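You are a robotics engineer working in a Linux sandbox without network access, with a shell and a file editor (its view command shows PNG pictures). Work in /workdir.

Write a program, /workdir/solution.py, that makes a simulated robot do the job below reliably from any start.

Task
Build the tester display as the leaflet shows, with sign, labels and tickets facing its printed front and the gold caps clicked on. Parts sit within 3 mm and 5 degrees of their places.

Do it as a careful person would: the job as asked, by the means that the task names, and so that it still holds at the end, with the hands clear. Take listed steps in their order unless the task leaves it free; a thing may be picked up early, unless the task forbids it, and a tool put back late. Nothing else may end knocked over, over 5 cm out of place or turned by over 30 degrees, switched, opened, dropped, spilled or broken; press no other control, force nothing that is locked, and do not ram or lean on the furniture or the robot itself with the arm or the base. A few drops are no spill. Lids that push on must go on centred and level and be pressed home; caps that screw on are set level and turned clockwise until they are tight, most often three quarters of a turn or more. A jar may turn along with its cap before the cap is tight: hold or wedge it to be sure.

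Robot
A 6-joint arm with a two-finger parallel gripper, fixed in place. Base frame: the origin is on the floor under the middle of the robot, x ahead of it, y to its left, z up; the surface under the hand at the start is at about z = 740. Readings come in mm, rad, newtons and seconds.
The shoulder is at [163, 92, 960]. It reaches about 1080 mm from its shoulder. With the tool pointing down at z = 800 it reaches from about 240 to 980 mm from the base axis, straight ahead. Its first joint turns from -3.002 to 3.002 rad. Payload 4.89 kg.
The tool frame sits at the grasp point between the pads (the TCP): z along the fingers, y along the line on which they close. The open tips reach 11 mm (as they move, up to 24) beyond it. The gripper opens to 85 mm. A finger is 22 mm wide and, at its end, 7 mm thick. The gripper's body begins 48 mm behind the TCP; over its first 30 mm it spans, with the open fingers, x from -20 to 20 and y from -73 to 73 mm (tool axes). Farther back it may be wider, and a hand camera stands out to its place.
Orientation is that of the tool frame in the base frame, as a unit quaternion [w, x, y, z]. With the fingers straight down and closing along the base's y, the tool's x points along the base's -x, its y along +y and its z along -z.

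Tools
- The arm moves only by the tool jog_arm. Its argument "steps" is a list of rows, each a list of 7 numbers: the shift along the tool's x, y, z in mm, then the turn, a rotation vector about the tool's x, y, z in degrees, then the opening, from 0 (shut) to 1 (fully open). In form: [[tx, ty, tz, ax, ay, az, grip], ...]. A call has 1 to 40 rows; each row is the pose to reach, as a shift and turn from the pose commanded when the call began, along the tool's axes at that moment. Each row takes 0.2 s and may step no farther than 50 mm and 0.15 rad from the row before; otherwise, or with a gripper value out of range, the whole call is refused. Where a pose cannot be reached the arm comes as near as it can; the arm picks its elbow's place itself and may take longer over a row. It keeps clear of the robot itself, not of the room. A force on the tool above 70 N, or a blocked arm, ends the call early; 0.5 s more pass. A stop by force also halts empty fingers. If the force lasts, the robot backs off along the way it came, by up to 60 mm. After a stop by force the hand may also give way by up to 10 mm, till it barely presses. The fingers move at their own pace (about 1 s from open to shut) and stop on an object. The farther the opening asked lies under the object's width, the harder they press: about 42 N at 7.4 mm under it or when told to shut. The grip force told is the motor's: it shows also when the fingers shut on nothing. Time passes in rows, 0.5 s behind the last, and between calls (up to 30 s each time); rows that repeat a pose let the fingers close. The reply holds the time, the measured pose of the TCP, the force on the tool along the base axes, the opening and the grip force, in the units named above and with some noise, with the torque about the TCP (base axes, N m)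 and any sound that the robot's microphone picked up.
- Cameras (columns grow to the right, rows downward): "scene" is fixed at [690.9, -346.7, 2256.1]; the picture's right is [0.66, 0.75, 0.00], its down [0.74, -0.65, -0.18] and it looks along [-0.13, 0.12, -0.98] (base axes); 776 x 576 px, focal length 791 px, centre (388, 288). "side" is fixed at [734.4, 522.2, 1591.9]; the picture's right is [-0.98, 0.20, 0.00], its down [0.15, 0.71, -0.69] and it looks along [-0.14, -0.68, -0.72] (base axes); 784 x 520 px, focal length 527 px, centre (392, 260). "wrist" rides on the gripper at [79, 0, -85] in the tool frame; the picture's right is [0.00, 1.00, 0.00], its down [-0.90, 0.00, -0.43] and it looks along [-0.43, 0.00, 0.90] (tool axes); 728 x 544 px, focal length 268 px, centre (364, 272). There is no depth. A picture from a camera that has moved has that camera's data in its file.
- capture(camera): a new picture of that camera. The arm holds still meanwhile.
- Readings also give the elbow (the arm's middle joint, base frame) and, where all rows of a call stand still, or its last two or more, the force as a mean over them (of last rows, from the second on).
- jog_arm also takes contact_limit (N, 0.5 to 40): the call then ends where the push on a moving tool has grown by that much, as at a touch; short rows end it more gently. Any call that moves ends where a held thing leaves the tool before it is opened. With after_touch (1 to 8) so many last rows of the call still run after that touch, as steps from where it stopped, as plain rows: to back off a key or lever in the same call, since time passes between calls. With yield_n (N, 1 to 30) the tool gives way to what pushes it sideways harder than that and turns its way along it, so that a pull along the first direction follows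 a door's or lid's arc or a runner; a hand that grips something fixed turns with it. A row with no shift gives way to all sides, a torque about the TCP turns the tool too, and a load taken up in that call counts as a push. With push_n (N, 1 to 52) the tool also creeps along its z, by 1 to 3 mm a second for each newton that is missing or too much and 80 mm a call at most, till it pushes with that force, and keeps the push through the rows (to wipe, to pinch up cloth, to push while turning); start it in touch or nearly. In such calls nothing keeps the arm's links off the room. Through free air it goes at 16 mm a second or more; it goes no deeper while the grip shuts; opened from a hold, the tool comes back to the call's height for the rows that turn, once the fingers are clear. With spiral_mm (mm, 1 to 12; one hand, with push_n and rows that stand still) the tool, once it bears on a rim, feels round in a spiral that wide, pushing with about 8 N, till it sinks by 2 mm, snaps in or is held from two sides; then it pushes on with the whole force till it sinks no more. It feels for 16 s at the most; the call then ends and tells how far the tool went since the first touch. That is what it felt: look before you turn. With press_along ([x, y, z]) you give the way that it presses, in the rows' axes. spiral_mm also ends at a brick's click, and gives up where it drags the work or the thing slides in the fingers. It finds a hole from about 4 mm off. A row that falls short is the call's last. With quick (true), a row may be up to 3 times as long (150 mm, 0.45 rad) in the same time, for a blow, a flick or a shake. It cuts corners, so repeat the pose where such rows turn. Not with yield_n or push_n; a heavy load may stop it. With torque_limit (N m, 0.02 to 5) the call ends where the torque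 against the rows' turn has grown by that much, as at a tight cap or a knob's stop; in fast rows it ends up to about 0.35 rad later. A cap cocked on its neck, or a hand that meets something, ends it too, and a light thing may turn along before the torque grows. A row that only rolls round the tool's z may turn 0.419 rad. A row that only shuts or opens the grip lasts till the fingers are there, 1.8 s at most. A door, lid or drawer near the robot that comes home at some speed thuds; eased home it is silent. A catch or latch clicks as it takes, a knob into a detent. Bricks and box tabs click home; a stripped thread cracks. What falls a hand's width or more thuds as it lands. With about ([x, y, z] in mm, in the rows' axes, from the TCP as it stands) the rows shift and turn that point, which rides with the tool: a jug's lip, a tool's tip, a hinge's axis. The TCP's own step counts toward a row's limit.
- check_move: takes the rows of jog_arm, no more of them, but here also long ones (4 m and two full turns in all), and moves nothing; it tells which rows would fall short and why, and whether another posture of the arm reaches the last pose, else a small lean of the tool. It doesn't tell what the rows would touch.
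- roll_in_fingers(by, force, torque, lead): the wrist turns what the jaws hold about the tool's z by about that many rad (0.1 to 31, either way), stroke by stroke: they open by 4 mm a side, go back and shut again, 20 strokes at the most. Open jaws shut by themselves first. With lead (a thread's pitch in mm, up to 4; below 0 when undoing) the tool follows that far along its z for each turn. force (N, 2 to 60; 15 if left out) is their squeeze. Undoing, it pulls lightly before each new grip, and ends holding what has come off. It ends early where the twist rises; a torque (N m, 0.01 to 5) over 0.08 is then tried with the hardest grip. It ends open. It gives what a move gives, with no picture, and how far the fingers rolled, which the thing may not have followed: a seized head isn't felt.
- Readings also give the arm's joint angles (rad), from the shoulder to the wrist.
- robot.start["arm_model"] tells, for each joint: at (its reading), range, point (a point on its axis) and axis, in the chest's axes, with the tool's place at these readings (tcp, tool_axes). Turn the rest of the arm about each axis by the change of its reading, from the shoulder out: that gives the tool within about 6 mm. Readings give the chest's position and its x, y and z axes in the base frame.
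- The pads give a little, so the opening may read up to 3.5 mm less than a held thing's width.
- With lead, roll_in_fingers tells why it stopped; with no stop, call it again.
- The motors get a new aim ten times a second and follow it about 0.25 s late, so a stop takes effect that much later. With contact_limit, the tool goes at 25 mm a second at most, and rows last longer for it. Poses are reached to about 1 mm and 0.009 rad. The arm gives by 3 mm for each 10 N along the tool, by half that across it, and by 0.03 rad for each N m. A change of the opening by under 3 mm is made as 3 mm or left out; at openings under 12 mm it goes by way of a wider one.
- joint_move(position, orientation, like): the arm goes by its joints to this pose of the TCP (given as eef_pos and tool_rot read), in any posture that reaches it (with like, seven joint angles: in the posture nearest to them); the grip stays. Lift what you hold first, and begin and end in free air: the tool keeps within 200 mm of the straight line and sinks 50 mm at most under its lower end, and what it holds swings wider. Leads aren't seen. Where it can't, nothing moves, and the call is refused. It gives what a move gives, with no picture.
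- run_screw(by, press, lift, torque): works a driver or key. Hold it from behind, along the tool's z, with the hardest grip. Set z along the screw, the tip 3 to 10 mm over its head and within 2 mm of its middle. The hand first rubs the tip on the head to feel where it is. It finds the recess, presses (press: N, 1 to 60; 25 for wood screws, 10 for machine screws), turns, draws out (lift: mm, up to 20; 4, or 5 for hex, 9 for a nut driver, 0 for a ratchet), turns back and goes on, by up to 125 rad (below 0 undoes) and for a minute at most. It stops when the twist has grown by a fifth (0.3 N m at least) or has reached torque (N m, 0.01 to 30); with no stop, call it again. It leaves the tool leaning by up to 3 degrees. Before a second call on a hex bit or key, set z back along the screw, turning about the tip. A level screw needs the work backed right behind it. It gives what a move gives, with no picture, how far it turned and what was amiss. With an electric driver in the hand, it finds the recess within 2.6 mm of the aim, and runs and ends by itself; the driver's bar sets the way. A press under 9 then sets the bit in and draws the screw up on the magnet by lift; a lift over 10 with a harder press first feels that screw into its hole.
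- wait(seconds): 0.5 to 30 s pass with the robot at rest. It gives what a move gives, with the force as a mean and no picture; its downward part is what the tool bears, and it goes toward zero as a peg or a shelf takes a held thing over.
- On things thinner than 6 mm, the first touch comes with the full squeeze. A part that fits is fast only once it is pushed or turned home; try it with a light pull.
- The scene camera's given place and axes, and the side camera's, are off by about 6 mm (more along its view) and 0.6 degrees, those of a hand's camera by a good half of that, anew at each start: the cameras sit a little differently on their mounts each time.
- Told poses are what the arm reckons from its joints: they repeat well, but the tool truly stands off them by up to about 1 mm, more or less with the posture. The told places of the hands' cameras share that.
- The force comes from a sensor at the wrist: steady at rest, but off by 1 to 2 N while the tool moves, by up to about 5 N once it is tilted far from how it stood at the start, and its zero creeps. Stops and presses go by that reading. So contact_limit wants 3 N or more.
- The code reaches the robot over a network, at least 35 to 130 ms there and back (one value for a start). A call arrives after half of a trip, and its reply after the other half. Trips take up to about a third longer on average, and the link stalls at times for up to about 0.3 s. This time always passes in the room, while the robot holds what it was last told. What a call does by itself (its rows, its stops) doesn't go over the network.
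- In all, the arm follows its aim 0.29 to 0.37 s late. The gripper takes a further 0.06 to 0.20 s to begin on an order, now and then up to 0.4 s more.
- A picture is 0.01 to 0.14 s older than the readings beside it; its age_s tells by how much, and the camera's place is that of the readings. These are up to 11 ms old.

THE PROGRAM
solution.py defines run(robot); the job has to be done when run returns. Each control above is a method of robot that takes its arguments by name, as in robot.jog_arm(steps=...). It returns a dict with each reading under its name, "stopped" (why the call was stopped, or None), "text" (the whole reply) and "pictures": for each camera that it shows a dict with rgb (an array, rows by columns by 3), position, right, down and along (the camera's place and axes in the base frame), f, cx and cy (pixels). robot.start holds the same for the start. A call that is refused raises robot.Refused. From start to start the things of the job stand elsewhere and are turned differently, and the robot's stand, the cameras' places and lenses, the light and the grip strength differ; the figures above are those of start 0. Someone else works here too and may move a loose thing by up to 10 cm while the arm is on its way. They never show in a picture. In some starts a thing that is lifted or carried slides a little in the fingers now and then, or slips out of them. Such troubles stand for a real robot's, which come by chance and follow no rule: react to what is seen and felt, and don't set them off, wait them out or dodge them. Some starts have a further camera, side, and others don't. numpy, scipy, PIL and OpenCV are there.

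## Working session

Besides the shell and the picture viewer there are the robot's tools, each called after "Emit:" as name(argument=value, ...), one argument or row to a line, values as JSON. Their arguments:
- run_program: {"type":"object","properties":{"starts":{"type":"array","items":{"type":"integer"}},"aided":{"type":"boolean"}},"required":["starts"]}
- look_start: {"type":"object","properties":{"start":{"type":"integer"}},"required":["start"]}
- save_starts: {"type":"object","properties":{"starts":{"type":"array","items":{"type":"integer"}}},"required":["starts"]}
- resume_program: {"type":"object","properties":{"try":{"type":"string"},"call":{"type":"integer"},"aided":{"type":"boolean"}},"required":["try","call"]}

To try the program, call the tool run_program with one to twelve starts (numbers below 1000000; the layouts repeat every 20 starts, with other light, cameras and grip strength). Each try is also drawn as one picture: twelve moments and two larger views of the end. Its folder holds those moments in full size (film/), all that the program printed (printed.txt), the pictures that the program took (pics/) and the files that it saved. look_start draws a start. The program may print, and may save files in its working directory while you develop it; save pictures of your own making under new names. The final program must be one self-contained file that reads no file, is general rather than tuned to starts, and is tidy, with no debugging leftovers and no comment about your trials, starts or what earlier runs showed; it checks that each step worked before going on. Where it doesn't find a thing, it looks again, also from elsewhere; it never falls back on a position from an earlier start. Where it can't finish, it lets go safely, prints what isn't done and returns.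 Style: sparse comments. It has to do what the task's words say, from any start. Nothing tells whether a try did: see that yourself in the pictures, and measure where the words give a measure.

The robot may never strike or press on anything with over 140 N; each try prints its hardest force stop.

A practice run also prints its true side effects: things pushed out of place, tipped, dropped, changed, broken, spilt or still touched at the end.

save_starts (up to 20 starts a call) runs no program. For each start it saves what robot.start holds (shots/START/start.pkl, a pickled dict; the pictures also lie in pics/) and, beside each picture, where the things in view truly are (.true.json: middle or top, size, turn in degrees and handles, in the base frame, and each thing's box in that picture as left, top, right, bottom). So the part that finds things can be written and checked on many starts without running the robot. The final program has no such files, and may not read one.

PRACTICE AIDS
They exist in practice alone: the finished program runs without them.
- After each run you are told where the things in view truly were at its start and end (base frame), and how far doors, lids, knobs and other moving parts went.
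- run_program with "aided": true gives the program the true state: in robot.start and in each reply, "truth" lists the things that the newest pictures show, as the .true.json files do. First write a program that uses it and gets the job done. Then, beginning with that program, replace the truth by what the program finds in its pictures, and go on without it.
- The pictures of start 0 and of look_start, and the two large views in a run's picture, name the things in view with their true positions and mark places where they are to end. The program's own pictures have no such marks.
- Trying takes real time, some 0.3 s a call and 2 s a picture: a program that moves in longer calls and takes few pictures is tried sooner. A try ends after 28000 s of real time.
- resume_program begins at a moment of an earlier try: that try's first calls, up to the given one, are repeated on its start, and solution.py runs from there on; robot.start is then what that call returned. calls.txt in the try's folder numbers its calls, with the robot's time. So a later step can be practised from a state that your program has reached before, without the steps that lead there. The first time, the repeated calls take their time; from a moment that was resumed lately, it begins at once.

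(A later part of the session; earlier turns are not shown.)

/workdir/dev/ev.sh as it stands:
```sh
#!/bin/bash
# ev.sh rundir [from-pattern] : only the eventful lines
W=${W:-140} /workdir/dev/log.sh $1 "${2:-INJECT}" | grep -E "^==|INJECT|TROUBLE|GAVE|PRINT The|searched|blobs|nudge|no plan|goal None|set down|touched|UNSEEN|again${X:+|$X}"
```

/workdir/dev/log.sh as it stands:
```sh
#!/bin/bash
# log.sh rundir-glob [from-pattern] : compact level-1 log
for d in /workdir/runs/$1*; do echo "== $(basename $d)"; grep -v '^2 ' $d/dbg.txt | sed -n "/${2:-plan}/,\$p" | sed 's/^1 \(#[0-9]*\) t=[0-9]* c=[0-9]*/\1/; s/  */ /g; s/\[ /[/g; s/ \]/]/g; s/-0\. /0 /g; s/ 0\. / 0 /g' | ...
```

Emit:
run_program(
  starts=[200,201,202,203,204,205,206,207,208,209,210,211],
)

```text
start 200: the program ran to its end; ended at 997 s after 541 calls; force stops 0; side effects: none; picture: runs/022_start200/film.png
truly, at the start (base frame, mm): shelf support middle [786.0, 143.0, 796.0], turned -135.0 degrees; grooved post middle [853.0, 76.0, 862.0], turned -135.0 degrees; shelf support middle [744.0, 100.0, 796.0], turned -135.0 degrees; grooved post middle [811.0, 33.0, 862.0], turned -135.0 degrees; display shelf middle [491.0, -184.0, 758.0], turned -134.0 degrees; header sign middle [873.0, -78.0, 797.0], turned -135.0 degrees; pink tester middle [419.0, -522.0, 793.0], turned -127.0 degrees; teal tester middle [511.0, -430.0, 793.0], turned -147.0 degrees; orange tester middle [373.0, -568.0, 793.0], turned -120.0 degrees; purple tester middle [465.0, -476.0, 793.0], turned -141.0 degrees; green cream pot middle [299.0, -414.0, 767.0], turned 32.0 degrees; green name ticket middle [267.0, -327.0, 767.0], turned -135.0 degrees; blue cream pot middle [444.0, -594.0, 762.0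], turned 81.0 degrees; blue name ticket middle [214.0, -380.0, 767.0], turned -135.0 degrees; brown cream pot middle [359.0, -474.0, 767.0], turned 76.0 degrees; brown name ticket middle [320.0, -274.0, 767.0], turned -135.0 degrees
truly, at the end (base frame, mm): shelf support middle [715.0, -178.0, 800.0], turned -135.0 degrees; grooved post middle [592.0, -373.0, 866.0], turned 46.0 degrees; shelf support middle [549.0, -345.0, 800.0], turned -135.0 degrees; grooved post middle [744.0, -221.0, 866.0], turned -135.0 degrees; display shelf middle [632.0, -262.0, 832.0], turned -135.0 degrees; header sign middle [668.0, -297.0, 951.0], turned -135.0 degrees; pink tester middle [689.0, -205.0, 873.0], turned -132.0 degrees; teal tester middle [651.0, -243.0, 873.0], turned -135.0 degrees; orange tester middle [613.0, -281.0, 873.0], turned -135.0 degrees; purple tester middle [574.0, -319.0, 873.0], turned -136.0 degrees; green cream pot middle [656.0, -150.0, 785.0], turned -134.0 degrees; green name ticket middle [267.0, -327.0, 767.0], turned -135.0 degrees; blue cream pot middle [445.0, -594.0, 762.0], turned 81.0 degrees; blue name ticket middle [214.0, -380.0, 767.0], turned -135.0 degrees; brown cream pot middle [359.0, -474.0, 767.0], turned 76.0 degrees; brown name ticket middle [320.0, -274.0, 767.0], turned -135.0 degrees
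Stopped: the blue pot can't be put in its place.
Not done: the blue pot is not in its place; the brown pot is not in its place; the steel cup is not in its place; the green ticket is not in its place; the blue ticket is not in its place; the brown t

start 201: the program ran to its end; ended at 1057 s after 604 calls; force stops 0; side effects: none; picture: runs/022_start201/film.png
truly, at the start (base frame, mm): shelf support middle [822.0, 107.0, 796.0], turned -135.0 degrees; grooved post middle [889.0, 40.0, 862.0], turned -135.0 degrees; shelf support middle [779.0, 65.0, 796.0], turned -135.0 degrees; grooved post middle [846.0, -2.0, 862.0], turned -135.0 degrees; display shelf middle [532.0, -161.0, 758.0], turned -134.0 degrees; header sign middle [908.0, -113.0, 797.0], turned -135.0 degrees; pink tester middle [454.0, -557.0, 793.0], turned -127.0 degrees; teal tester middle [527.0, -466.0, 793.0], turned -61.0 degrees; orange tester middle [408.0, -603.0, 793.0], turned -120.0 degrees; purple tester middle [500.0, -511.0, 793.0], turned -141.0 degrees; green cream pot middle [389.0, -499.0, 767.0], turned -149.0 degrees; green name ticket middle [302.0, -363.0, 767.0], turned -135.0 degrees; blue cream pot middle [551.0, -555.0, 763.0], turned 62.0 degrees; blue name ticket middle [249.0, -416.0, 767.0], turned -135.0 degrees; brown cream pot middle [447.0, -420.0, 767.0], turned -64.0 degrees; brown name ticket middle [355.0, -310.0, 767.0], turned -135.0 degrees
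truly, at the end (base frame, mm): shelf support middle [751.0, -214.0, 800.0], turned -135.0 degrees; grooved post middle [779.0, -257.0, 866.0], turned -135.0 degrees; shelf support middle [584.0, -381.0, 800.0], turned -135.0 degrees; grooved post middle [627.0, -408.0, 866.0], turned 44.0 degrees; display shelf middle [668.0, -297.0, 832.0], turned -135.0 degrees; header sign middle [703.0, -332.0, 951.0], turned -135.0 degrees; pink tester middle [725.0, -240.0, 873.0], turned -135.0 degrees; teal tester middle [687.0, -278.0, 873.0], turned -135.0 degrees; orange tester middle [648.0, -316.0, 873.0], turned -135.0 degrees; purple tester middle [611.0, -354.0, 873.0], turned -135.0 degrees; green cream pot middle [691.0, -185.0, 785.0], turned -135.0 degrees; green name ticket middle [666.0, -160.0, 781.0], turned -135.0 degrees; blue cream pot middle [646.0, -231.0, 785.0], turned -136.0 degrees; blue name ticket middle [621.0, -205.0, 781.0], turned -135.0 degrees; brown cream pot middle [600.0, -276.0, 785.0], turned -135.0 degrees; brown name ticket middle [576.0, -250.0, 781.0], turned -135.0 degrees
The display is built.

start 202: the program ran to its end; ended at 836 s after 494 calls; force stops 0; side effects: none; picture: runs/022_start202/film.png
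truly, at the start (base frame, mm): shelf support middle [786.0, 72.0, 796.0], turned -135.0 degrees; grooved post middle [853.0, 5.0, 862.0], turned -135.0 degrees; shelf support middle [744.0, 30.0, 796.0], turned -135.0 degrees; grooved post middle [811.0, -37.0, 862.0], turned -135.0 degrees; display shelf middle [455.0, -230.0, 758.0], turned 31.0 degrees; header sign middle [873.0, -149.0, 797.0], turned -135.0 degrees; pink tester middle [428.0, -610.0, 793.0], turned -83.0 degrees; teal tester middle [519.0, -518.0, 793.0], turned -36.0 degrees; orange tester middle [373.0, -639.0, 793.0], turned -120.0 degrees; purple tester middle [465.0, -547.0, 793.0], turned -141.0 degrees; green cream pot middle [327.0, -550.0, 767.0], turned -128.0 degrees; green name ticket middle [267.0, -398.0, 767.0], turned -135.0 degrees; blue cream pot middle [436.0, -441.0, 767.0], turned -131.0 degrees; blue name ticket middle [214.0, -451.0, 767.0], turned -135.0 degrees; brown cream pot middle [284.0, -478.0, 767.0], turned 180.0 degrees; brown name ticket middle [320.0, -345.0, 767.0], turned -135.0 degrees
truly, at the end (base frame, mm): shelf support middle [716.0, -249.0, 800.0], turned -135.0 degrees; grooved post middle [592.0, -444.0, 866.0], turned 45.0 degrees; shelf support middle [549.0, -416.0, 800.0], turned -135.0 degrees; grooved post middle [744.0, -292.0, 866.0], turned -135.0 degrees; display shelf middle [633.0, -333.0, 832.0], turned 45.0 degrees; header sign middle [668.0, -367.0, 951.0], turned -135.0 degrees; pink tester middle [690.0, -276.0, 873.0], turned -135.0 degrees; teal tester middle [653.0, -314.0, 873.0], turned -135.0 degrees; orange tester middle [614.0, -353.0, 873.0], turned -134.0 degrees; purple tester middle [576.0, -391.0, 873.0],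 turned -135.0 degrees; green cream pot middle [657.0, -220.0, 785.0], turned -134.0 degrees; green name ticket middle [630.0, -195.0, 781.0], turned -135.0 degrees; blue cream pot middle [611.0, -266.0, 785.0], turned -135.0 degrees; blue name ticket middle [585.0, -239.0, 781.0], turned -135.0 degrees; brown cream pot middle [566.0, -311.0, 785.0], turned -135.0 degrees; brown name ticket middle [540.0, -285.0, 781.0], turned -135.0 degrees
The display is built.

start 203: the program ran to its end; ended at 1067 s after 632 calls; force stops 0; side effects: none; picture: runs/022_start203/film.png
truly, at the start (base frame, mm): shelf support middle [786.0, 72.0, 796.0], turned -135.0 degrees; grooved post middle [853.0, 5.0, 862.0], turned -135.0 degrees; shelf support middle [744.0, 30.0, 796.0], turned -135.0 degrees; grooved post middle [811.0, -38.0, 862.0], turned -135.0 degrees; display shelf middle [518.0, -218.0, 758.0], turned -137.0 degrees; header sign middle [873.0, -149.0, 797.0], turned -135.0 degrees; pink tester middle [418.0, -593.0, 793.0], turned -127.0 degrees; teal tester middle [522.0, -515.0, 793.0], turned 70.0 degrees; orange tester middle [373.0, -639.0, 793.0], turned -120.0 degrees; purple tester middle [464.0, -547.0, 793.0], turned -141.0 degrees; green cream pot middle [327.0, -550.0, 767.0], turned -128.0 degrees; green name ticket middle [266.0, -398.0, 767.0], turned -135.0 degrees; blue cream pot middle [370.0, -366.0, 767.0], turned 128.0 degrees; blue name ticket middle [213.0, -451.0, 767.0], turned -135.0 degrees; brown cream pot middle [408.0, -513.0, 767.0], turned 145.0 degrees; brown name ticket middle [320.0, -345.0, 767.0], turned -135.0 degrees
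truly, at the end (base frame, mm): shelf support middle [716.0, -249.0, 800.0], turned -135.0 degrees; grooved post middle [591.0, -444.0, 866.0], turned 45.0 degrees; shelf support middle [549.0, -416.0, 800.0], turned -135.0 degrees; grooved post middle [744.0, -292.0, 866.0], turned -135.0 degrees; display shelf middle [633.0, -333.0, 832.0], turned -135.0 degrees; header sign middle [667.0, -368.0, 951.0], turned -135.0 degrees; pink tester middle [689.0, -275.0, 873.0], turned -134.0 degrees; teal tester middle [653.0, -314.0, 873.0], turned -136.0 degrees; orange tester middle [614.0, -352.0, 873.0], turned -137.0 degrees; purple tester middle [576.0, -390.0, 873.0], turned -135.0 degrees; green cream pot middle [656.0, -221.0, 785.0], turned -136.0 degrees; green name ticket middle [630.0, -194.0, 781.0], turned -135.0 degrees; blue cream pot middle [611.0, -266.0, 785.0], turned -135.0 degrees; blue name ticket middle [585.0, -240.0, 781.0], turned -135.0 degrees; brown cream pot middle [566.0, -311.0, 785.0], turned -135.0 degrees; brown name ticket middle [540.0, -286.0, 781.0], turned -135.0 degrees
The display is built.

start 204: the program ran to its end; ended at 870 s after 558 calls; force stops 0; side effects: none; picture: runs/022_start204/film.png
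truly, at the start (base frame, mm): shelf support middle [892.0, -34.0, 796.0], turned -135.0 degrees; grooved post middle [960.0, -101.0, 862.0], turned -135.0 degrees; shelf support middle [850.0, -76.0, 796.0], turned -135.0 degrees; grooved post middle [917.0, -144.0, 862.0], turned -135.0 degrees; display shelf middle [622.0, -285.0, 758.0], turned -129.0 degrees; header sign middle [979.0, -255.0, 797.0], turned -135.0 degrees; pink tester middle [525.0, -699.0, 793.0], turned -127.0 degrees; teal tester middle [600.0, -607.0, 793.0], turned -101.0 degrees; orange tester middle [479.0, -745.0, 793.0], turned -120.0 degrees; purple tester middle [571.0, -653.0, 793.0], turned -141.0 degrees; green cream pot middle [433.0, -656.0, 767.0], turned -128.0 degrees; green name ticket middle [373.0, -504.0, 767.0], turned -135.0 degrees; blue cream pot middle [665.0, -651.0, 763.0], turned -78.0 degrees; blue name ticket middle [320.0, -557.0, 767.0], turned -135.0 degrees; brown cream pot middle [489.0, -600.0, 767.0], turned -129.0 degrees; brown name ticket middle [426.0, -451.0, 767.0], turned -135.0 degrees
truly, at the end (base frame, mm): shelf support middle [822.0, -355.0, 800.0], turned -135.0 degrees; grooved post middle [850.0, -397.0, 866.0], turned -135.0 degrees; shelf support middle [655.0, -522.0, 800.0], turned -135.0 degrees; grooved post middle [698.0, -550.0, 866.0], turned 45.0 degrees; display shelf middle [738.0, -439.0, 832.0], turned -135.0 degrees; header sign middle [774.0, -475.0, 951.0], turned -135.0 degrees; pink tester middle [796.0, -382.0, 873.0], turned -135.0 degrees; teal tester middle [757.0, -420.0, 873.0], turned -136.0 degrees; orange tester middle [718.0, -459.0, 873.0], turned -135.0 degrees; purple tester middle [681.0, -497.0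, 873.0], turned -135.0 degrees; green cream pot middle [762.0, -326.0, 785.0], turned -136.0 degrees; green name ticket middle [736.0, -301.0, 781.0], turned -135.0 degrees; blue cream pot middle [717.0, -372.0, 785.0], turned -135.0 degrees; blue name ticket middle [692.0, -347.0, 781.0], turned -135.0 degrees; brown cream pot middle [672.0, -417.0, 785.0], turned -135.0 degrees; brown name ticket middle [645.0, -391.0, 781.0], turned -135.0 degrees
The display is built.

start 205: the program ran to its end; ended at 990 s after 583 calls; force stops 0; side effects: none; picture: runs/022_start205/film.png
truly, at the start (base frame, mm): shelf support middle [822.0, -34.0, 796.0], turned -135.0 degrees; grooved post middle [889.0, -101.0, 862.0], turned -135.0 degrees; shelf support middle [779.0, -76.0, 796.0], turned -135.0 degrees; grooved post middle [846.0, -144.0, 862.0], turned -135.0 degrees; display shelf middle [532.0, -303.0, 758.0], turned -133.0 degrees; header sign middle [908.0, -255.0, 797.0], turned -135.0 degrees; pink tester middle [454.0, -699.0, 793.0], turned -127.0 degrees; teal tester middle [558.0, -617.0, 793.0], turned -64.0 degrees; orange tester middle [408.0, -745.0, 793.0], turned -120.0 degrees; purple tester middle [500.0, -653.0, 793.0], turned -141.0 degrees; green cream pot middle [362.0, -656.0, 767.0], turned -128.0 degrees; green name ticket middle [302.0, -504.0, 767.0], turned -135.0 degrees; blue cream pot middle [434.0, -501.0, 767.0], turned -141.0 degrees; blue name ticket middle [249.0, -557.0, 767.0], turned -135.0 degrees; brown cream pot middle [429.0, -623.0, 767.0], turned -85.0 degrees; brown name ticket middle [355.0, -451.0, 767.0], turned -135.0 degrees
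truly, at the end (base frame, mm): shelf support middle [751.0, -355.0, 800.0], turned -135.0 degrees; grooved post middle [627.0, -550.0, 866.0], turned 46.0 degrees; shelf support middle [584.0, -522.0, 800.0], turned -135.0 degrees; grooved post middle [779.0, -398.0, 866.0], turned -135.0 degrees; display shelf middle [668.0, -438.0, 832.0], turned -135.0 degrees; header sign middle [702.0, -473.0, 951.0], turned -135.0 degrees; pink tester middle [725.0, -382.0, 873.0], turned -136.0 degrees; teal tester middle [687.0, -420.0, 873.0], turned -135.0 degrees; orange tester middle [649.0, -458.0, 873.0], turned -134.0 degrees; purple tester middle [611.0, -496.0, 873.0], turned -135.0 degrees; green cream pot middle [691.0, -327.0, 785.0], turned -136.0 degrees; green name ticket middle [666.0, -301.0, 781.0], turned -135.0 degrees; blue cream pot middle [646.0, -372.0, 785.0], turned -135.0 degrees; blue name ticket middle [620.0, -346.0, 781.0], turned -135.0 degrees; brown cream pot middle [601.0, -417.0, 785.0], turned -134.0 degrees; brown name ticket middle [575.0, -392.0, 781.0], turned -135.0 degrees
The display is built.

start 206: the program ran to its end; ended at 834 s after 536 calls; force stops 0; side effects: none; picture: runs/022_start206/film.png
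truly, at the start (base frame, mm): shelf support middle [963.0, 107.0, 796.0], turned -135.0 degrees; grooved post middle [1030.0, 40.0, 862.0], turned -135.0 degrees; shelf support middle [921.0, 65.0, 796.0], turned -135.0 degrees; grooved post middle [988.0, -2.0, 862.0], turned -135.0 degrees; display shelf middle [673.0, -161.0, 758.0], turned -134.0 degrees; header sign middle [1049.0, -114.0, 797.0], turned -135.0 degrees; pink tester middle [595.0, -557.0, 793.0], turned -127.0 degrees; teal tester middle [710.0, -467.0, 793.0], turned 153.0 degrees; orange tester middle [549.0, -603.0, 793.0], turned -120.0 degrees; purple tester middle [641.0, -511.0, 793.0], turned -141.0 degrees; green cream pot middle [517.0, -535.0, 767.0], turned 131.0 degrees; green name ticket middle [443.0, -363.0, 767.0], turned -135.0 degrees; blue cream pot middle [590.0, -349.0, 767.0], turned 9.0 degrees; blue name ticket middle [390.0, -416.0, 767.0], turned -135.0 degrees; brown cream pot middle [498.0, -439.0, 767.0], turned 47.0 degrees; brown name ticket middle [496.0, -310.0, 767.0], turned -135.0 degrees
truly, at the end (base frame, mm): shelf support middle [892.0, -214.0, 800.0], turned -135.0 degrees; grooved post middle [769.0, -408.0, 866.0], turned 45.0 degrees; shelf support middle [725.0, -380.0, 800.0], turned -135.0 degrees; grooved post middle [920.0, -256.0, 866.0], turned -135.0 degrees; display shelf middle [809.0, -297.0, 832.0], turned -135.0 degrees; header sign middle [844.0, -332.0, 951.0], turned -135.0 degrees; pink tester middle [867.0, -240.0, 873.0], turned -136.0 degrees; teal tester middle [829.0, -278.0, 873.0], turned -135.0 degrees; orange tester middle [791.0, -317.0, 873.0], turned -134.0 degrees; purple tester middle [752.0, -355.0, 873.0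], turned -135.0 degrees; green cream pot middle [834.0, -186.0, 785.0], turned -134.0 degrees; green name ticket middle [806.0, -159.0, 781.0], turned -135.0 degrees; blue cream pot middle [787.0, -230.0, 785.0], turned -136.0 degrees; blue name ticket middle [762.0, -205.0, 781.0], turned -135.0 degrees; brown cream pot middle [742.0, -276.0, 785.0], turned -135.0 degrees; brown name ticket middle [717.0, -249.0, 781.0], turned -135.0 degrees
The display is built.

start 207: the program ran to its end; ended at 783 s after 487 calls; force stops 0; side effects: none; picture: runs/022_start207/film.png
truly, at the start (base frame, mm): shelf support middle [822.0, 107.0, 796.0], turned -135.0 degrees; grooved post middle [889.0, 40.0, 862.0], turned -135.0 degrees; shelf support middle [779.0, 65.0, 796.0], turned -135.0 degrees; grooved post middle [846.0, -2.0, 862.0], turned -135.0 degrees; display shelf middle [467.0, -172.0, 758.0], turned -129.0 degrees; header sign middle [908.0, -113.0, 797.0], turned -135.0 degrees; pink tester middle [454.0, -557.0, 793.0], turned -127.0 degrees; teal tester middle [525.0, -468.0, 793.0], turned 140.0 degrees; orange tester middle [408.0, -603.0, 793.0], turned -120.0 degrees; purple tester middle [500.0, -511.0, 793.0], turned -141.0 degrees; green cream pot middle [399.0, -501.0, 767.0], turned 81.0 degrees; green name ticket middle [302.0, -363.0, 767.0], turned -135.0 degrees; blue cream pot middle [486.0, -426.0, 767.0], turned -67.0 degrees; blue name ticket middle [249.0, -416.0, 767.0], turned -135.0 degrees; brown cream pot middle [339.0, -422.0, 767.0], turned -93.0 degrees; brown name ticket middle [355.0, -310.0, 767.0], turned -135.0 degrees
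truly, at the end (base frame, mm): shelf support middle [751.0, -213.0, 800.0], turned -135.0 degrees; grooved post middle [779.0, -256.0, 866.0], turned -135.0 degrees; shelf support middle [584.0, -380.0, 800.0], turned -135.0 degrees; grooved post middle [627.0, -408.0, 866.0], turned 45.0 degrees; display shelf middle [668.0, -297.0, 832.0], turned -135.0 degrees; header sign middle [703.0, -332.0, 951.0], turned -135.0 degrees; pink tester middle [724.0, -239.0, 873.0], turned -135.0 degrees; teal tester middle [687.0, -278.0, 873.0], turned -135.0 degrees; orange tester middle [649.0, -316.0, 873.0], turned -134.0 degrees; purple tester middle [611.0, -355.0, 873.0], turned -134.0 degrees; green cream pot middle [691.0, -185.0, 785.0], turned -135.0 degrees; green name ticket middle [666.0, -160.0, 781.0], turned -135.0 degrees; blue cream pot middle [647.0, -231.0, 785.0], turned -135.0 degrees; blue name ticket middle [620.0, -204.0, 781.0], turned -135.0 degrees; brown cream pot middle [601.0, -276.0, 785.0], turned -134.0 degrees; brown name ticket middle [575.0, -250.0, 781.0], turned -135.0 degrees
The display is built.

start 208: the program ran to its end; ended at 984 s after 606 calls; force stops 0; side effects: none; picture: runs/022_start208/film.png
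truly, at the start (base frame, mm): shelf support middle [963.0, 107.0, 796.0], turned -135.0 degrees; grooved post middle [1030.0, 40.0, 862.0], turned -135.0 degrees; shelf support middle [921.0, 65.0, 796.0], turned -135.0 degrees; grooved post middle [988.0, -2.0, 862.0], turned -135.0 degrees; display shelf middle [661.0, -190.0, 758.0], turned -144.0 degrees; header sign middle [1050.0, -113.0, 797.0], turned -135.0 degrees; pink tester middle [595.0, -557.0, 793.0], turned -127.0 degrees; teal tester middle [687.0, -465.0, 793.0], turned -147.0 degrees; orange tester middle [534.0, -602.0, 793.0], turned -153.0 degrees; purple tester middle [641.0, -511.0, 793.0], turned -141.0 degrees; green cream pot middle [470.0, -424.0, 767.0], turned -124.0 degrees; green name ticket middle [443.0, -363.0, 767.0], turned -135.0 degrees; blue cream pot middle [410.0, -478.0, 767.0], turned -104.0 degrees; blue name ticket middle [390.0, -416.0, 767.0], turned -135.0 degrees; brown cream pot middle [579.0, -421.0, 767.0], turned -33.0 degrees; brown name ticket middle [496.0, -310.0, 767.0], turned -135.0 degrees
truly, at the end (base frame, mm): shelf support middle [725.0, -381.0, 800.0], turned -135.0 degrees; grooved post middle [920.0, -257.0, 866.0], turned -135.0 degrees; shelf support middle [892.0, -213.0, 800.0], turned -135.0 degrees; grooved post middle [769.0, -408.0, 866.0], turned 44.0 degrees; display shelf middle [809.0, -297.0, 832.0], turned -135.0 degrees; header sign middle [844.0, -332.0, 951.0], turned -135.0 degrees; pink tester middle [867.0, -240.0, 873.0], turned -133.0 degrees; teal tester middle [828.0, -279.0, 873.0], turned -135.0 degrees; orange tester middle [791.0, -316.0, 873.0], turned -135.0 degrees; purple tester middle [752.0, -355.0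, 873.0], turned -135.0 degrees; green cream pot middle [833.0, -186.0, 785.0], turned -135.0 degrees; green name ticket middle [808.0, -160.0, 781.0], turned -135.0 degrees; blue cream pot middle [787.0, -231.0, 785.0], turned -136.0 degrees; blue name ticket middle [762.0, -204.0, 781.0], turned -135.0 degrees; brown cream pot middle [742.0, -276.0, 785.0], turned -134.0 degrees; brown name ticket middle [716.0, -249.0, 781.0], turned -135.0 degrees
The display is built.

start 209: the program ran to its end; ended at 1458 s after 783 calls; force stops 0; side effects: none; picture: runs/022_start209/film.png
truly, at the start (base frame, mm): shelf support middle [963.0, 107.0, 796.0], turned -135.0 degrees; grooved post middle [1030.0, 40.0, 862.0], turned -135.0 degrees; shelf support middle [921.0, 65.0, 796.0], turned -135.0 degrees; grooved post middle [988.0, -2.0, 862.0], turned -135.0 degrees; display shelf middle [706.0, -152.0, 758.0], turned 53.0 degrees; header sign middle [1050.0, -113.0, 797.0], turned -135.0 degrees; pink tester middle [579.0, -547.0, 793.0], turned 122.0 degrees; teal tester middle [687.0, -465.0, 793.0], turned -147.0 degrees; orange tester middle [549.0, -603.0, 793.0], turned -120.0 degrees; purple tester middle [641.0, -511.0, 793.0], turned -141.0 degrees; green cream pot middle [471.0, -420.0, 767.0], turned 153.0 degrees; green name ticket middle [443.0, -363.0, 767.0], turned -135.0 degrees; blue cream pot middle [600.0, -368.0, 767.0], turned -45.0 degrees; blue name ticket middle [390.0, -416.0, 767.0], turned -135.0 degrees; brown cream pot middle [582.0, -446.0, 767.0], turned 178.0 degrees; brown name ticket middle [496.0, -310.0, 767.0], turned -135.0 degrees
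truly, at the end (base frame, mm): shelf support middle [725.0, -380.0, 800.0], turned -135.0 degrees; grooved post middle [768.0, -409.0, 866.0], turned 45.0 degrees; shelf support middle [892.0, -213.0, 800.0], turned -135.0 degrees; grooved post middle [920.0, -256.0, 866.0], turned -135.0 degrees; display shelf middle [809.0, -297.0, 832.0], turned 45.0 degrees; header sign middle [844.0, -333.0, 951.0], turned -135.0 degrees; pink tester middle [865.0, -239.0, 873.0], turned -135.0 degrees; teal tester middle [828.0, -277.0, 873.0], turned -133.0 degrees; orange tester middle [790.0, -316.0, 873.0], turned -136.0 degrees; purple tester middle [751.0, -354.0, 873.0], turned -136.0 degrees; green cream pot middle [834.0, -185.0, 785.0], turned -132.0 degrees; green name ticket middle [807.0, -160.0, 781.0], turned -135.0 degrees; blue cream pot middle [788.0, -231.0, 785.0], turned -135.0 degrees; blue name ticket middle [762.0, -205.0, 781.0], turned -135.0 degrees; brown cream pot middle [743.0, -276.0, 785.0], turned -134.0 degrees; brown name ticket middle [717.0, -250.0, 781.0], turned -135.0 degrees
The display is built.

start 210: the program ran to its end; ended at 868 s after 516 calls; force stops 0; side effects: none; picture: runs/022_start210/film.png
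truly, at the start (base frame, mm): shelf support middle [857.0, 72.0, 796.0], turned -135.0 degrees; grooved post middle [924.0, 5.0, 862.0], turned -135.0 degrees; shelf support middle [815.0, 30.0, 796.0], turned -135.0 degrees; grooved post middle [882.0, -38.0, 862.0], turned -135.0 degrees; display shelf middle [567.0, -197.0, 758.0], turned -134.0 degrees; header sign middle [943.0, -149.0, 797.0], turned -135.0 degrees; pink tester middle [489.0, -593.0, 793.0], turned -127.0 degrees; teal tester middle [581.0, -501.0, 793.0], turned -147.0 degrees; orange tester middle [450.0, -634.0, 793.0], turned 47.0 degrees; purple tester middle [530.0, -555.0, 793.0], turned -105.0 degrees; green cream pot middle [397.0, -550.0, 767.0], turned -128.0 degrees; green name ticket middle [337.0, -398.0, 767.0], turned -135.0 degrees; blue cream pot middle [430.0, -366.0, 767.0], turned 20.0 degrees; blue name ticket middle [284.0, -451.0, 767.0], turned -135.0 degrees; brown cream pot middle [373.0, -466.0, 767.0], turned -139.0 degrees; brown name ticket middle [390.0, -345.0, 767.0], turned -135.0 degrees
truly, at the end (base frame, mm): shelf support middle [786.0, -249.0, 800.0], turned -135.0 degrees; grooved post middle [662.0, -444.0, 866.0], turned 46.0 degrees; shelf support middle [620.0, -416.0, 800.0], turned -135.0 degrees; grooved post middle [814.0, -292.0, 866.0], turned -135.0 degrees; display shelf middle [703.0, -333.0, 832.0], turned -135.0 degrees; header sign middle [738.0, -368.0, 951.0], turned -135.0 degrees; pink tester middle [762.0, -276.0, 873.0], turned -135.0 degrees; teal tester middle [723.0, -315.0, 873.0], turned -135.0 degrees; orange tester middle [685.0, -353.0, 873.0], turned -135.0 degrees; purple tester middle [646.0, -391.0, 873.0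], turned -135.0 degrees; green cream pot middle [727.0, -222.0, 785.0], turned -135.0 degrees; green name ticket middle [702.0, -195.0, 781.0], turned -135.0 degrees; blue cream pot middle [682.0, -267.0, 785.0], turned -134.0 degrees; blue name ticket middle [656.0, -240.0, 781.0], turned -135.0 degrees; brown cream pot middle [636.0, -312.0, 785.0], turned -135.0 degrees; brown name ticket middle [610.0, -284.0, 781.0], turned -135.0 degrees
The display is built.

start 211: the program ran to its end; ended at 980 s after 540 calls; force stops 0; side effects: none; picture: runs/022_start211/film.png
truly, at the start (base frame, mm): shelf support middle [786.0, 72.0, 796.0], turned -135.0 degrees; grooved post middle [853.0, 5.0, 862.0], turned -135.0 degrees; shelf support middle [744.0, 30.0, 796.0], turned -135.0 degrees; grooved post middle [811.0, -37.0, 862.0], turned -135.0 degrees; display shelf middle [520.0, -173.0, 758.0], turned 47.0 degrees; header sign middle [873.0, -149.0, 797.0], turned -135.0 degrees; pink tester middle [419.0, -593.0, 793.0], turned -127.0 degrees; teal tester middle [511.0, -501.0, 793.0], turned -147.0 degrees; orange tester middle [373.0, -639.0, 793.0], turned -120.0 degrees; purple tester middle [478.0, -542.0, 793.0], turned 120.0 degrees; green cream pot middle [354.0, -572.0, 767.0], turned -10.0 degrees; green name ticket middle [267.0, -398.0, 767.0], turned -135.0 degrees; blue cream pot middle [436.0, -441.0, 767.0], turned -131.0 degrees; blue name ticket middle [214.0, -451.0, 767.0], turned -135.0 degrees; brown cream pot middle [264.0, -476.0, 767.0], turned 35.0 degrees; brown name ticket middle [320.0, -345.0, 767.0], turned -135.0 degrees
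truly, at the end (base frame, mm): shelf support middle [716.0, -249.0, 800.0], turned -135.0 degrees; grooved post middle [592.0, -444.0, 866.0], turned 45.0 degrees; shelf support middle [549.0, -416.0, 800.0], turned -135.0 degrees; grooved post middle [744.0, -292.0, 866.0], turned -134.0 degrees; display shelf middle [633.0, -332.0, 832.0], turned 45.0 degrees; header sign middle [668.0, -368.0, 951.0], turned -135.0 degrees; pink tester middle [690.0, -275.0, 873.0], turned -134.0 degrees; teal tester middle [652.0, -314.0, 873.0], turned -134.0 degrees; orange tester middle [613.0, -352.0, 873.0], turned -135.0 degrees; purple tester middle [576.0, -390.0, 873.0], turned -135.0 degrees; green cream pot middle [656.0, -220.0, 785.0], turned -134.0 degrees; green name ticket middle [631.0, -195.0, 781.0], turned -135.0 degrees; blue cream pot middle [611.0, -265.0, 785.0], turned -135.0 degrees; blue name ticket middle [585.0, -239.0, 781.0], turned -135.0 degrees; brown cream pot middle [567.0, -311.0, 785.0], turned -135.0 degrees; brown name ticket middle [541.0, -285.0, 781.0], turned -135.0 degrees
The display is built.
```

```bash
cd /workdir; ls runs/022_start200; for s in $(seq 200 211); do dev/ev.sh 022_start$s "#" | grep -E "^==|TROUBLE|PRINT The|searched|nudge|goal None|UNSEEN" | cut -c1-110; done | head -120
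```

```text
calls.txt
dbg.txt
film
film.png
pics
printed.txt
solution.py
states
texts.txt
views
== 022_start200
#45 plan left post width 20 slants 0.05 0.18 yaw -0.01 goal None [-113. 137. 8. 0 0 -0.] 0.01
#357 UNSEEN green pot 0.51
#363 PRINT The green pot doesn't face the front.
#384 UNSEEN green pot 0.54
#398 TROUBLE the fingers met something at the blue pot
#422 searched steel cup [232.45 -20.58 22.67] 0.00 0.57
#433 searched steel cup [232.28 -20.2 22.19] 0.00 0.69
#442 TROUBLE the fingers met something at the blue pot
#466 TROUBLE the fingers met something at the blue pot
#492 TROUBLE the fingers met something at the blue pot
#515 TROUBLE the fingers met something at the blue pot
#538 TROUBLE the fingers met something at the blue pot
== 022_start201
#64 plan right post width 20 slants 0.26 0.14 yaw 0.05 goal None [101. 137. 8. 0 0 180.] 0.01
#140 PRINT The left cap hasn't clicked.
#152 TROUBLE the right cap isn't where it was
#178 searched right cap [-216.23 34.16 11.77] 0.00 0.81
#266 TROUBLE the brown pot isn't where it was
#396 plan blue pot width 42 slants 2.18 15.00 yaw -10.00 goal None [100. -100. 0 0 0 0.] 6.76
#420 searched blue pot [100.64 -101.08 17.97] 0.00 0.89
#461 UNSEEN brown pot 0.55
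#604 PRINT The display is built.
== 022_start202
#214 plan shelf width 31 slants 9.10 5.58 yaw 0.11 goal None [-6. 86. 74. 0 0 180.] 4.21
#494 PRINT The display is built.
== 022_start203
#134 PRINT The left cap hasn't clicked.
#146 TROUBLE the right cap isn't where it was
#172 searched right cap [-272.76 -111.14 11.82] 0.00 0.69
#386 UNSEEN green pot 0.54
#396 TROUBLE the green ticket isn't where it was
#454 UNSEEN brown pot 0.52
#484 UNSEEN steel cup 0.54
#598 PRINT The green pot doesn't face the front.
#632 PRINT The display is built.
== 022_start204
#382 plan blue pot width 42 slants 6.10 22.50 yaw -50.00 goal None [100. -100. 0 0. 0 -0.] 7.31
#558 PRINT The display is built.
== 022_start205
#60 TROUBLE a move stopped (stopped in row 21: the held thing left the tool; the commanded pose is now the mea
#87 searched right post [-213.63 53.12 109.46] 0.00 0.94
#158 TROUBLE the left cap isn't in the fingers as it should be
#159 plan left cap width 24.80 slants 0.05 0.05 yaw -80.00 goal None [-220. 0 0 0 0 -0.] 4.89
#190 searched left cap [-224.81 -0.79 11.88] 0.00 0.88
#583 PRINT The display is built.
== 022_start206
#140 PRINT The left cap hasn't clicked.
#536 PRINT The display is built.
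== 022_start207
#487 PRINT The display is built.
== 022_start208
#129 UNSEEN left cap 0.70
#293 TROUBLE the brown pot isn't where it was
#333 TROUBLE the green pot isn't where it was
#357 searched green pot [261.6 -50.31 17.93] 0.00 0.84
#385 UNSEEN green pot 0.54
#391 PRINT The green pot doesn't face the front.
#606 PRINT The display is built.
== 022_start209
#263 TROUBLE the pink tester isn't where it was
#287 searched pink tester [334.02 100.63 43.56] 0.00 0.67
#296 searched steel cup [238.29 -83.74 21.68] 0.00 0.56
#305 searched steel cup [238.13 -84.4 21.61] 3.91 0.47
#316 searched steel cup [237.89 -83.69 21.26] 4.81 0.57
#421 TROUBLE the green pot isn't where it was
#445 searched green pot [396.42 -48.35 17.52] 0.00 0.82
#454 searched steel cup [238.23 -83.5 22.03] 0.00 0.55
#465 searched steel cup [237.72 -83.86 21.35] 4.59 0.58
#476 searched steel cup [237.54 -83.64 21.41] 4.01 0.51
#499 UNSEEN green pot 0.53
#509 TROUBLE the brown ticket isn't where it was
#533 searched steel cup [238. -83.36 21.69] 0.00 0.56
#555 searched steel cup [236.98 -83.05 21.91] 4.13 0.53
#578 UNSEEN blue pot 0.53
#625 UNSEEN steel cup 0.54
#718 UNSEEN brown pot 0.00
#742 PRINT The green pot doesn't face the front.
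#766 UNSEEN green pot 0.54
#774 UNSEEN brown pot 0.00
#783 PRINT The display is built.
== 022_start210
#516 PRINT The display is built.
== 022_start211
#195 plan right support width 8 slants 15.10 14.56 yaw -0.05 goal None [113. 87. 8. 0 0 -0.] 1.34
#397 TROUBLE a move stopped (stopped in row 10: the held thing left the tool; the commanded pose is now the me
#422 searched steel cup [168. -30.08 22.36] 0.00 0.78
#540 PRINT The display is built.
```

```bash
cd /workdir; ls; ls dev; wc -l dev/p*.py
```

```text
__pycache__
dev
m_scene0.png
m_scene1.png
m_scene2.png
m_scene3.png
m_scene4.png
pics
runs
shots
solution.py
start0
z.png
z1.png
z2.png
z3.png
z4.png
z5.png
__pycache__
ba.py
blob_t.py
build.sh
cases.py
crop.py
descents.py
dims.py
ed.py
ev.sh
ev_t.py
exp.sh
find_t.py
h.py
hold_t.py
inject1.py
inject2.py
inject3.py
labels.py
leaf_t.py
lids.py
log.sh
m2.py
m3.py
m4.py
m5.py
marks_t.py
marks_t2.py
mont.py
np_t.py
old
old2
old3
old4
old5
p1.py
p2.py
p3.py
p4.py
p5.py
p6.py
plans.py
rng.sh
search_t.py
self_t.py
sets.json
show.py
slides.py
surv_t.py
t.py
t1.py
t2.py
t3.py
t4.py
t5.py
t6.py
t7.py
tail.py
x0.pkl
x1.py
x2.py
x3.py
x4.py
   243 dev/p1.py
   227 dev/p2.py
   508 dev/p3.py
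   180 dev/p4.py
   437 dev/p5.py
   777 dev/p6.py
    24 dev/plans.py
  2396 total
```

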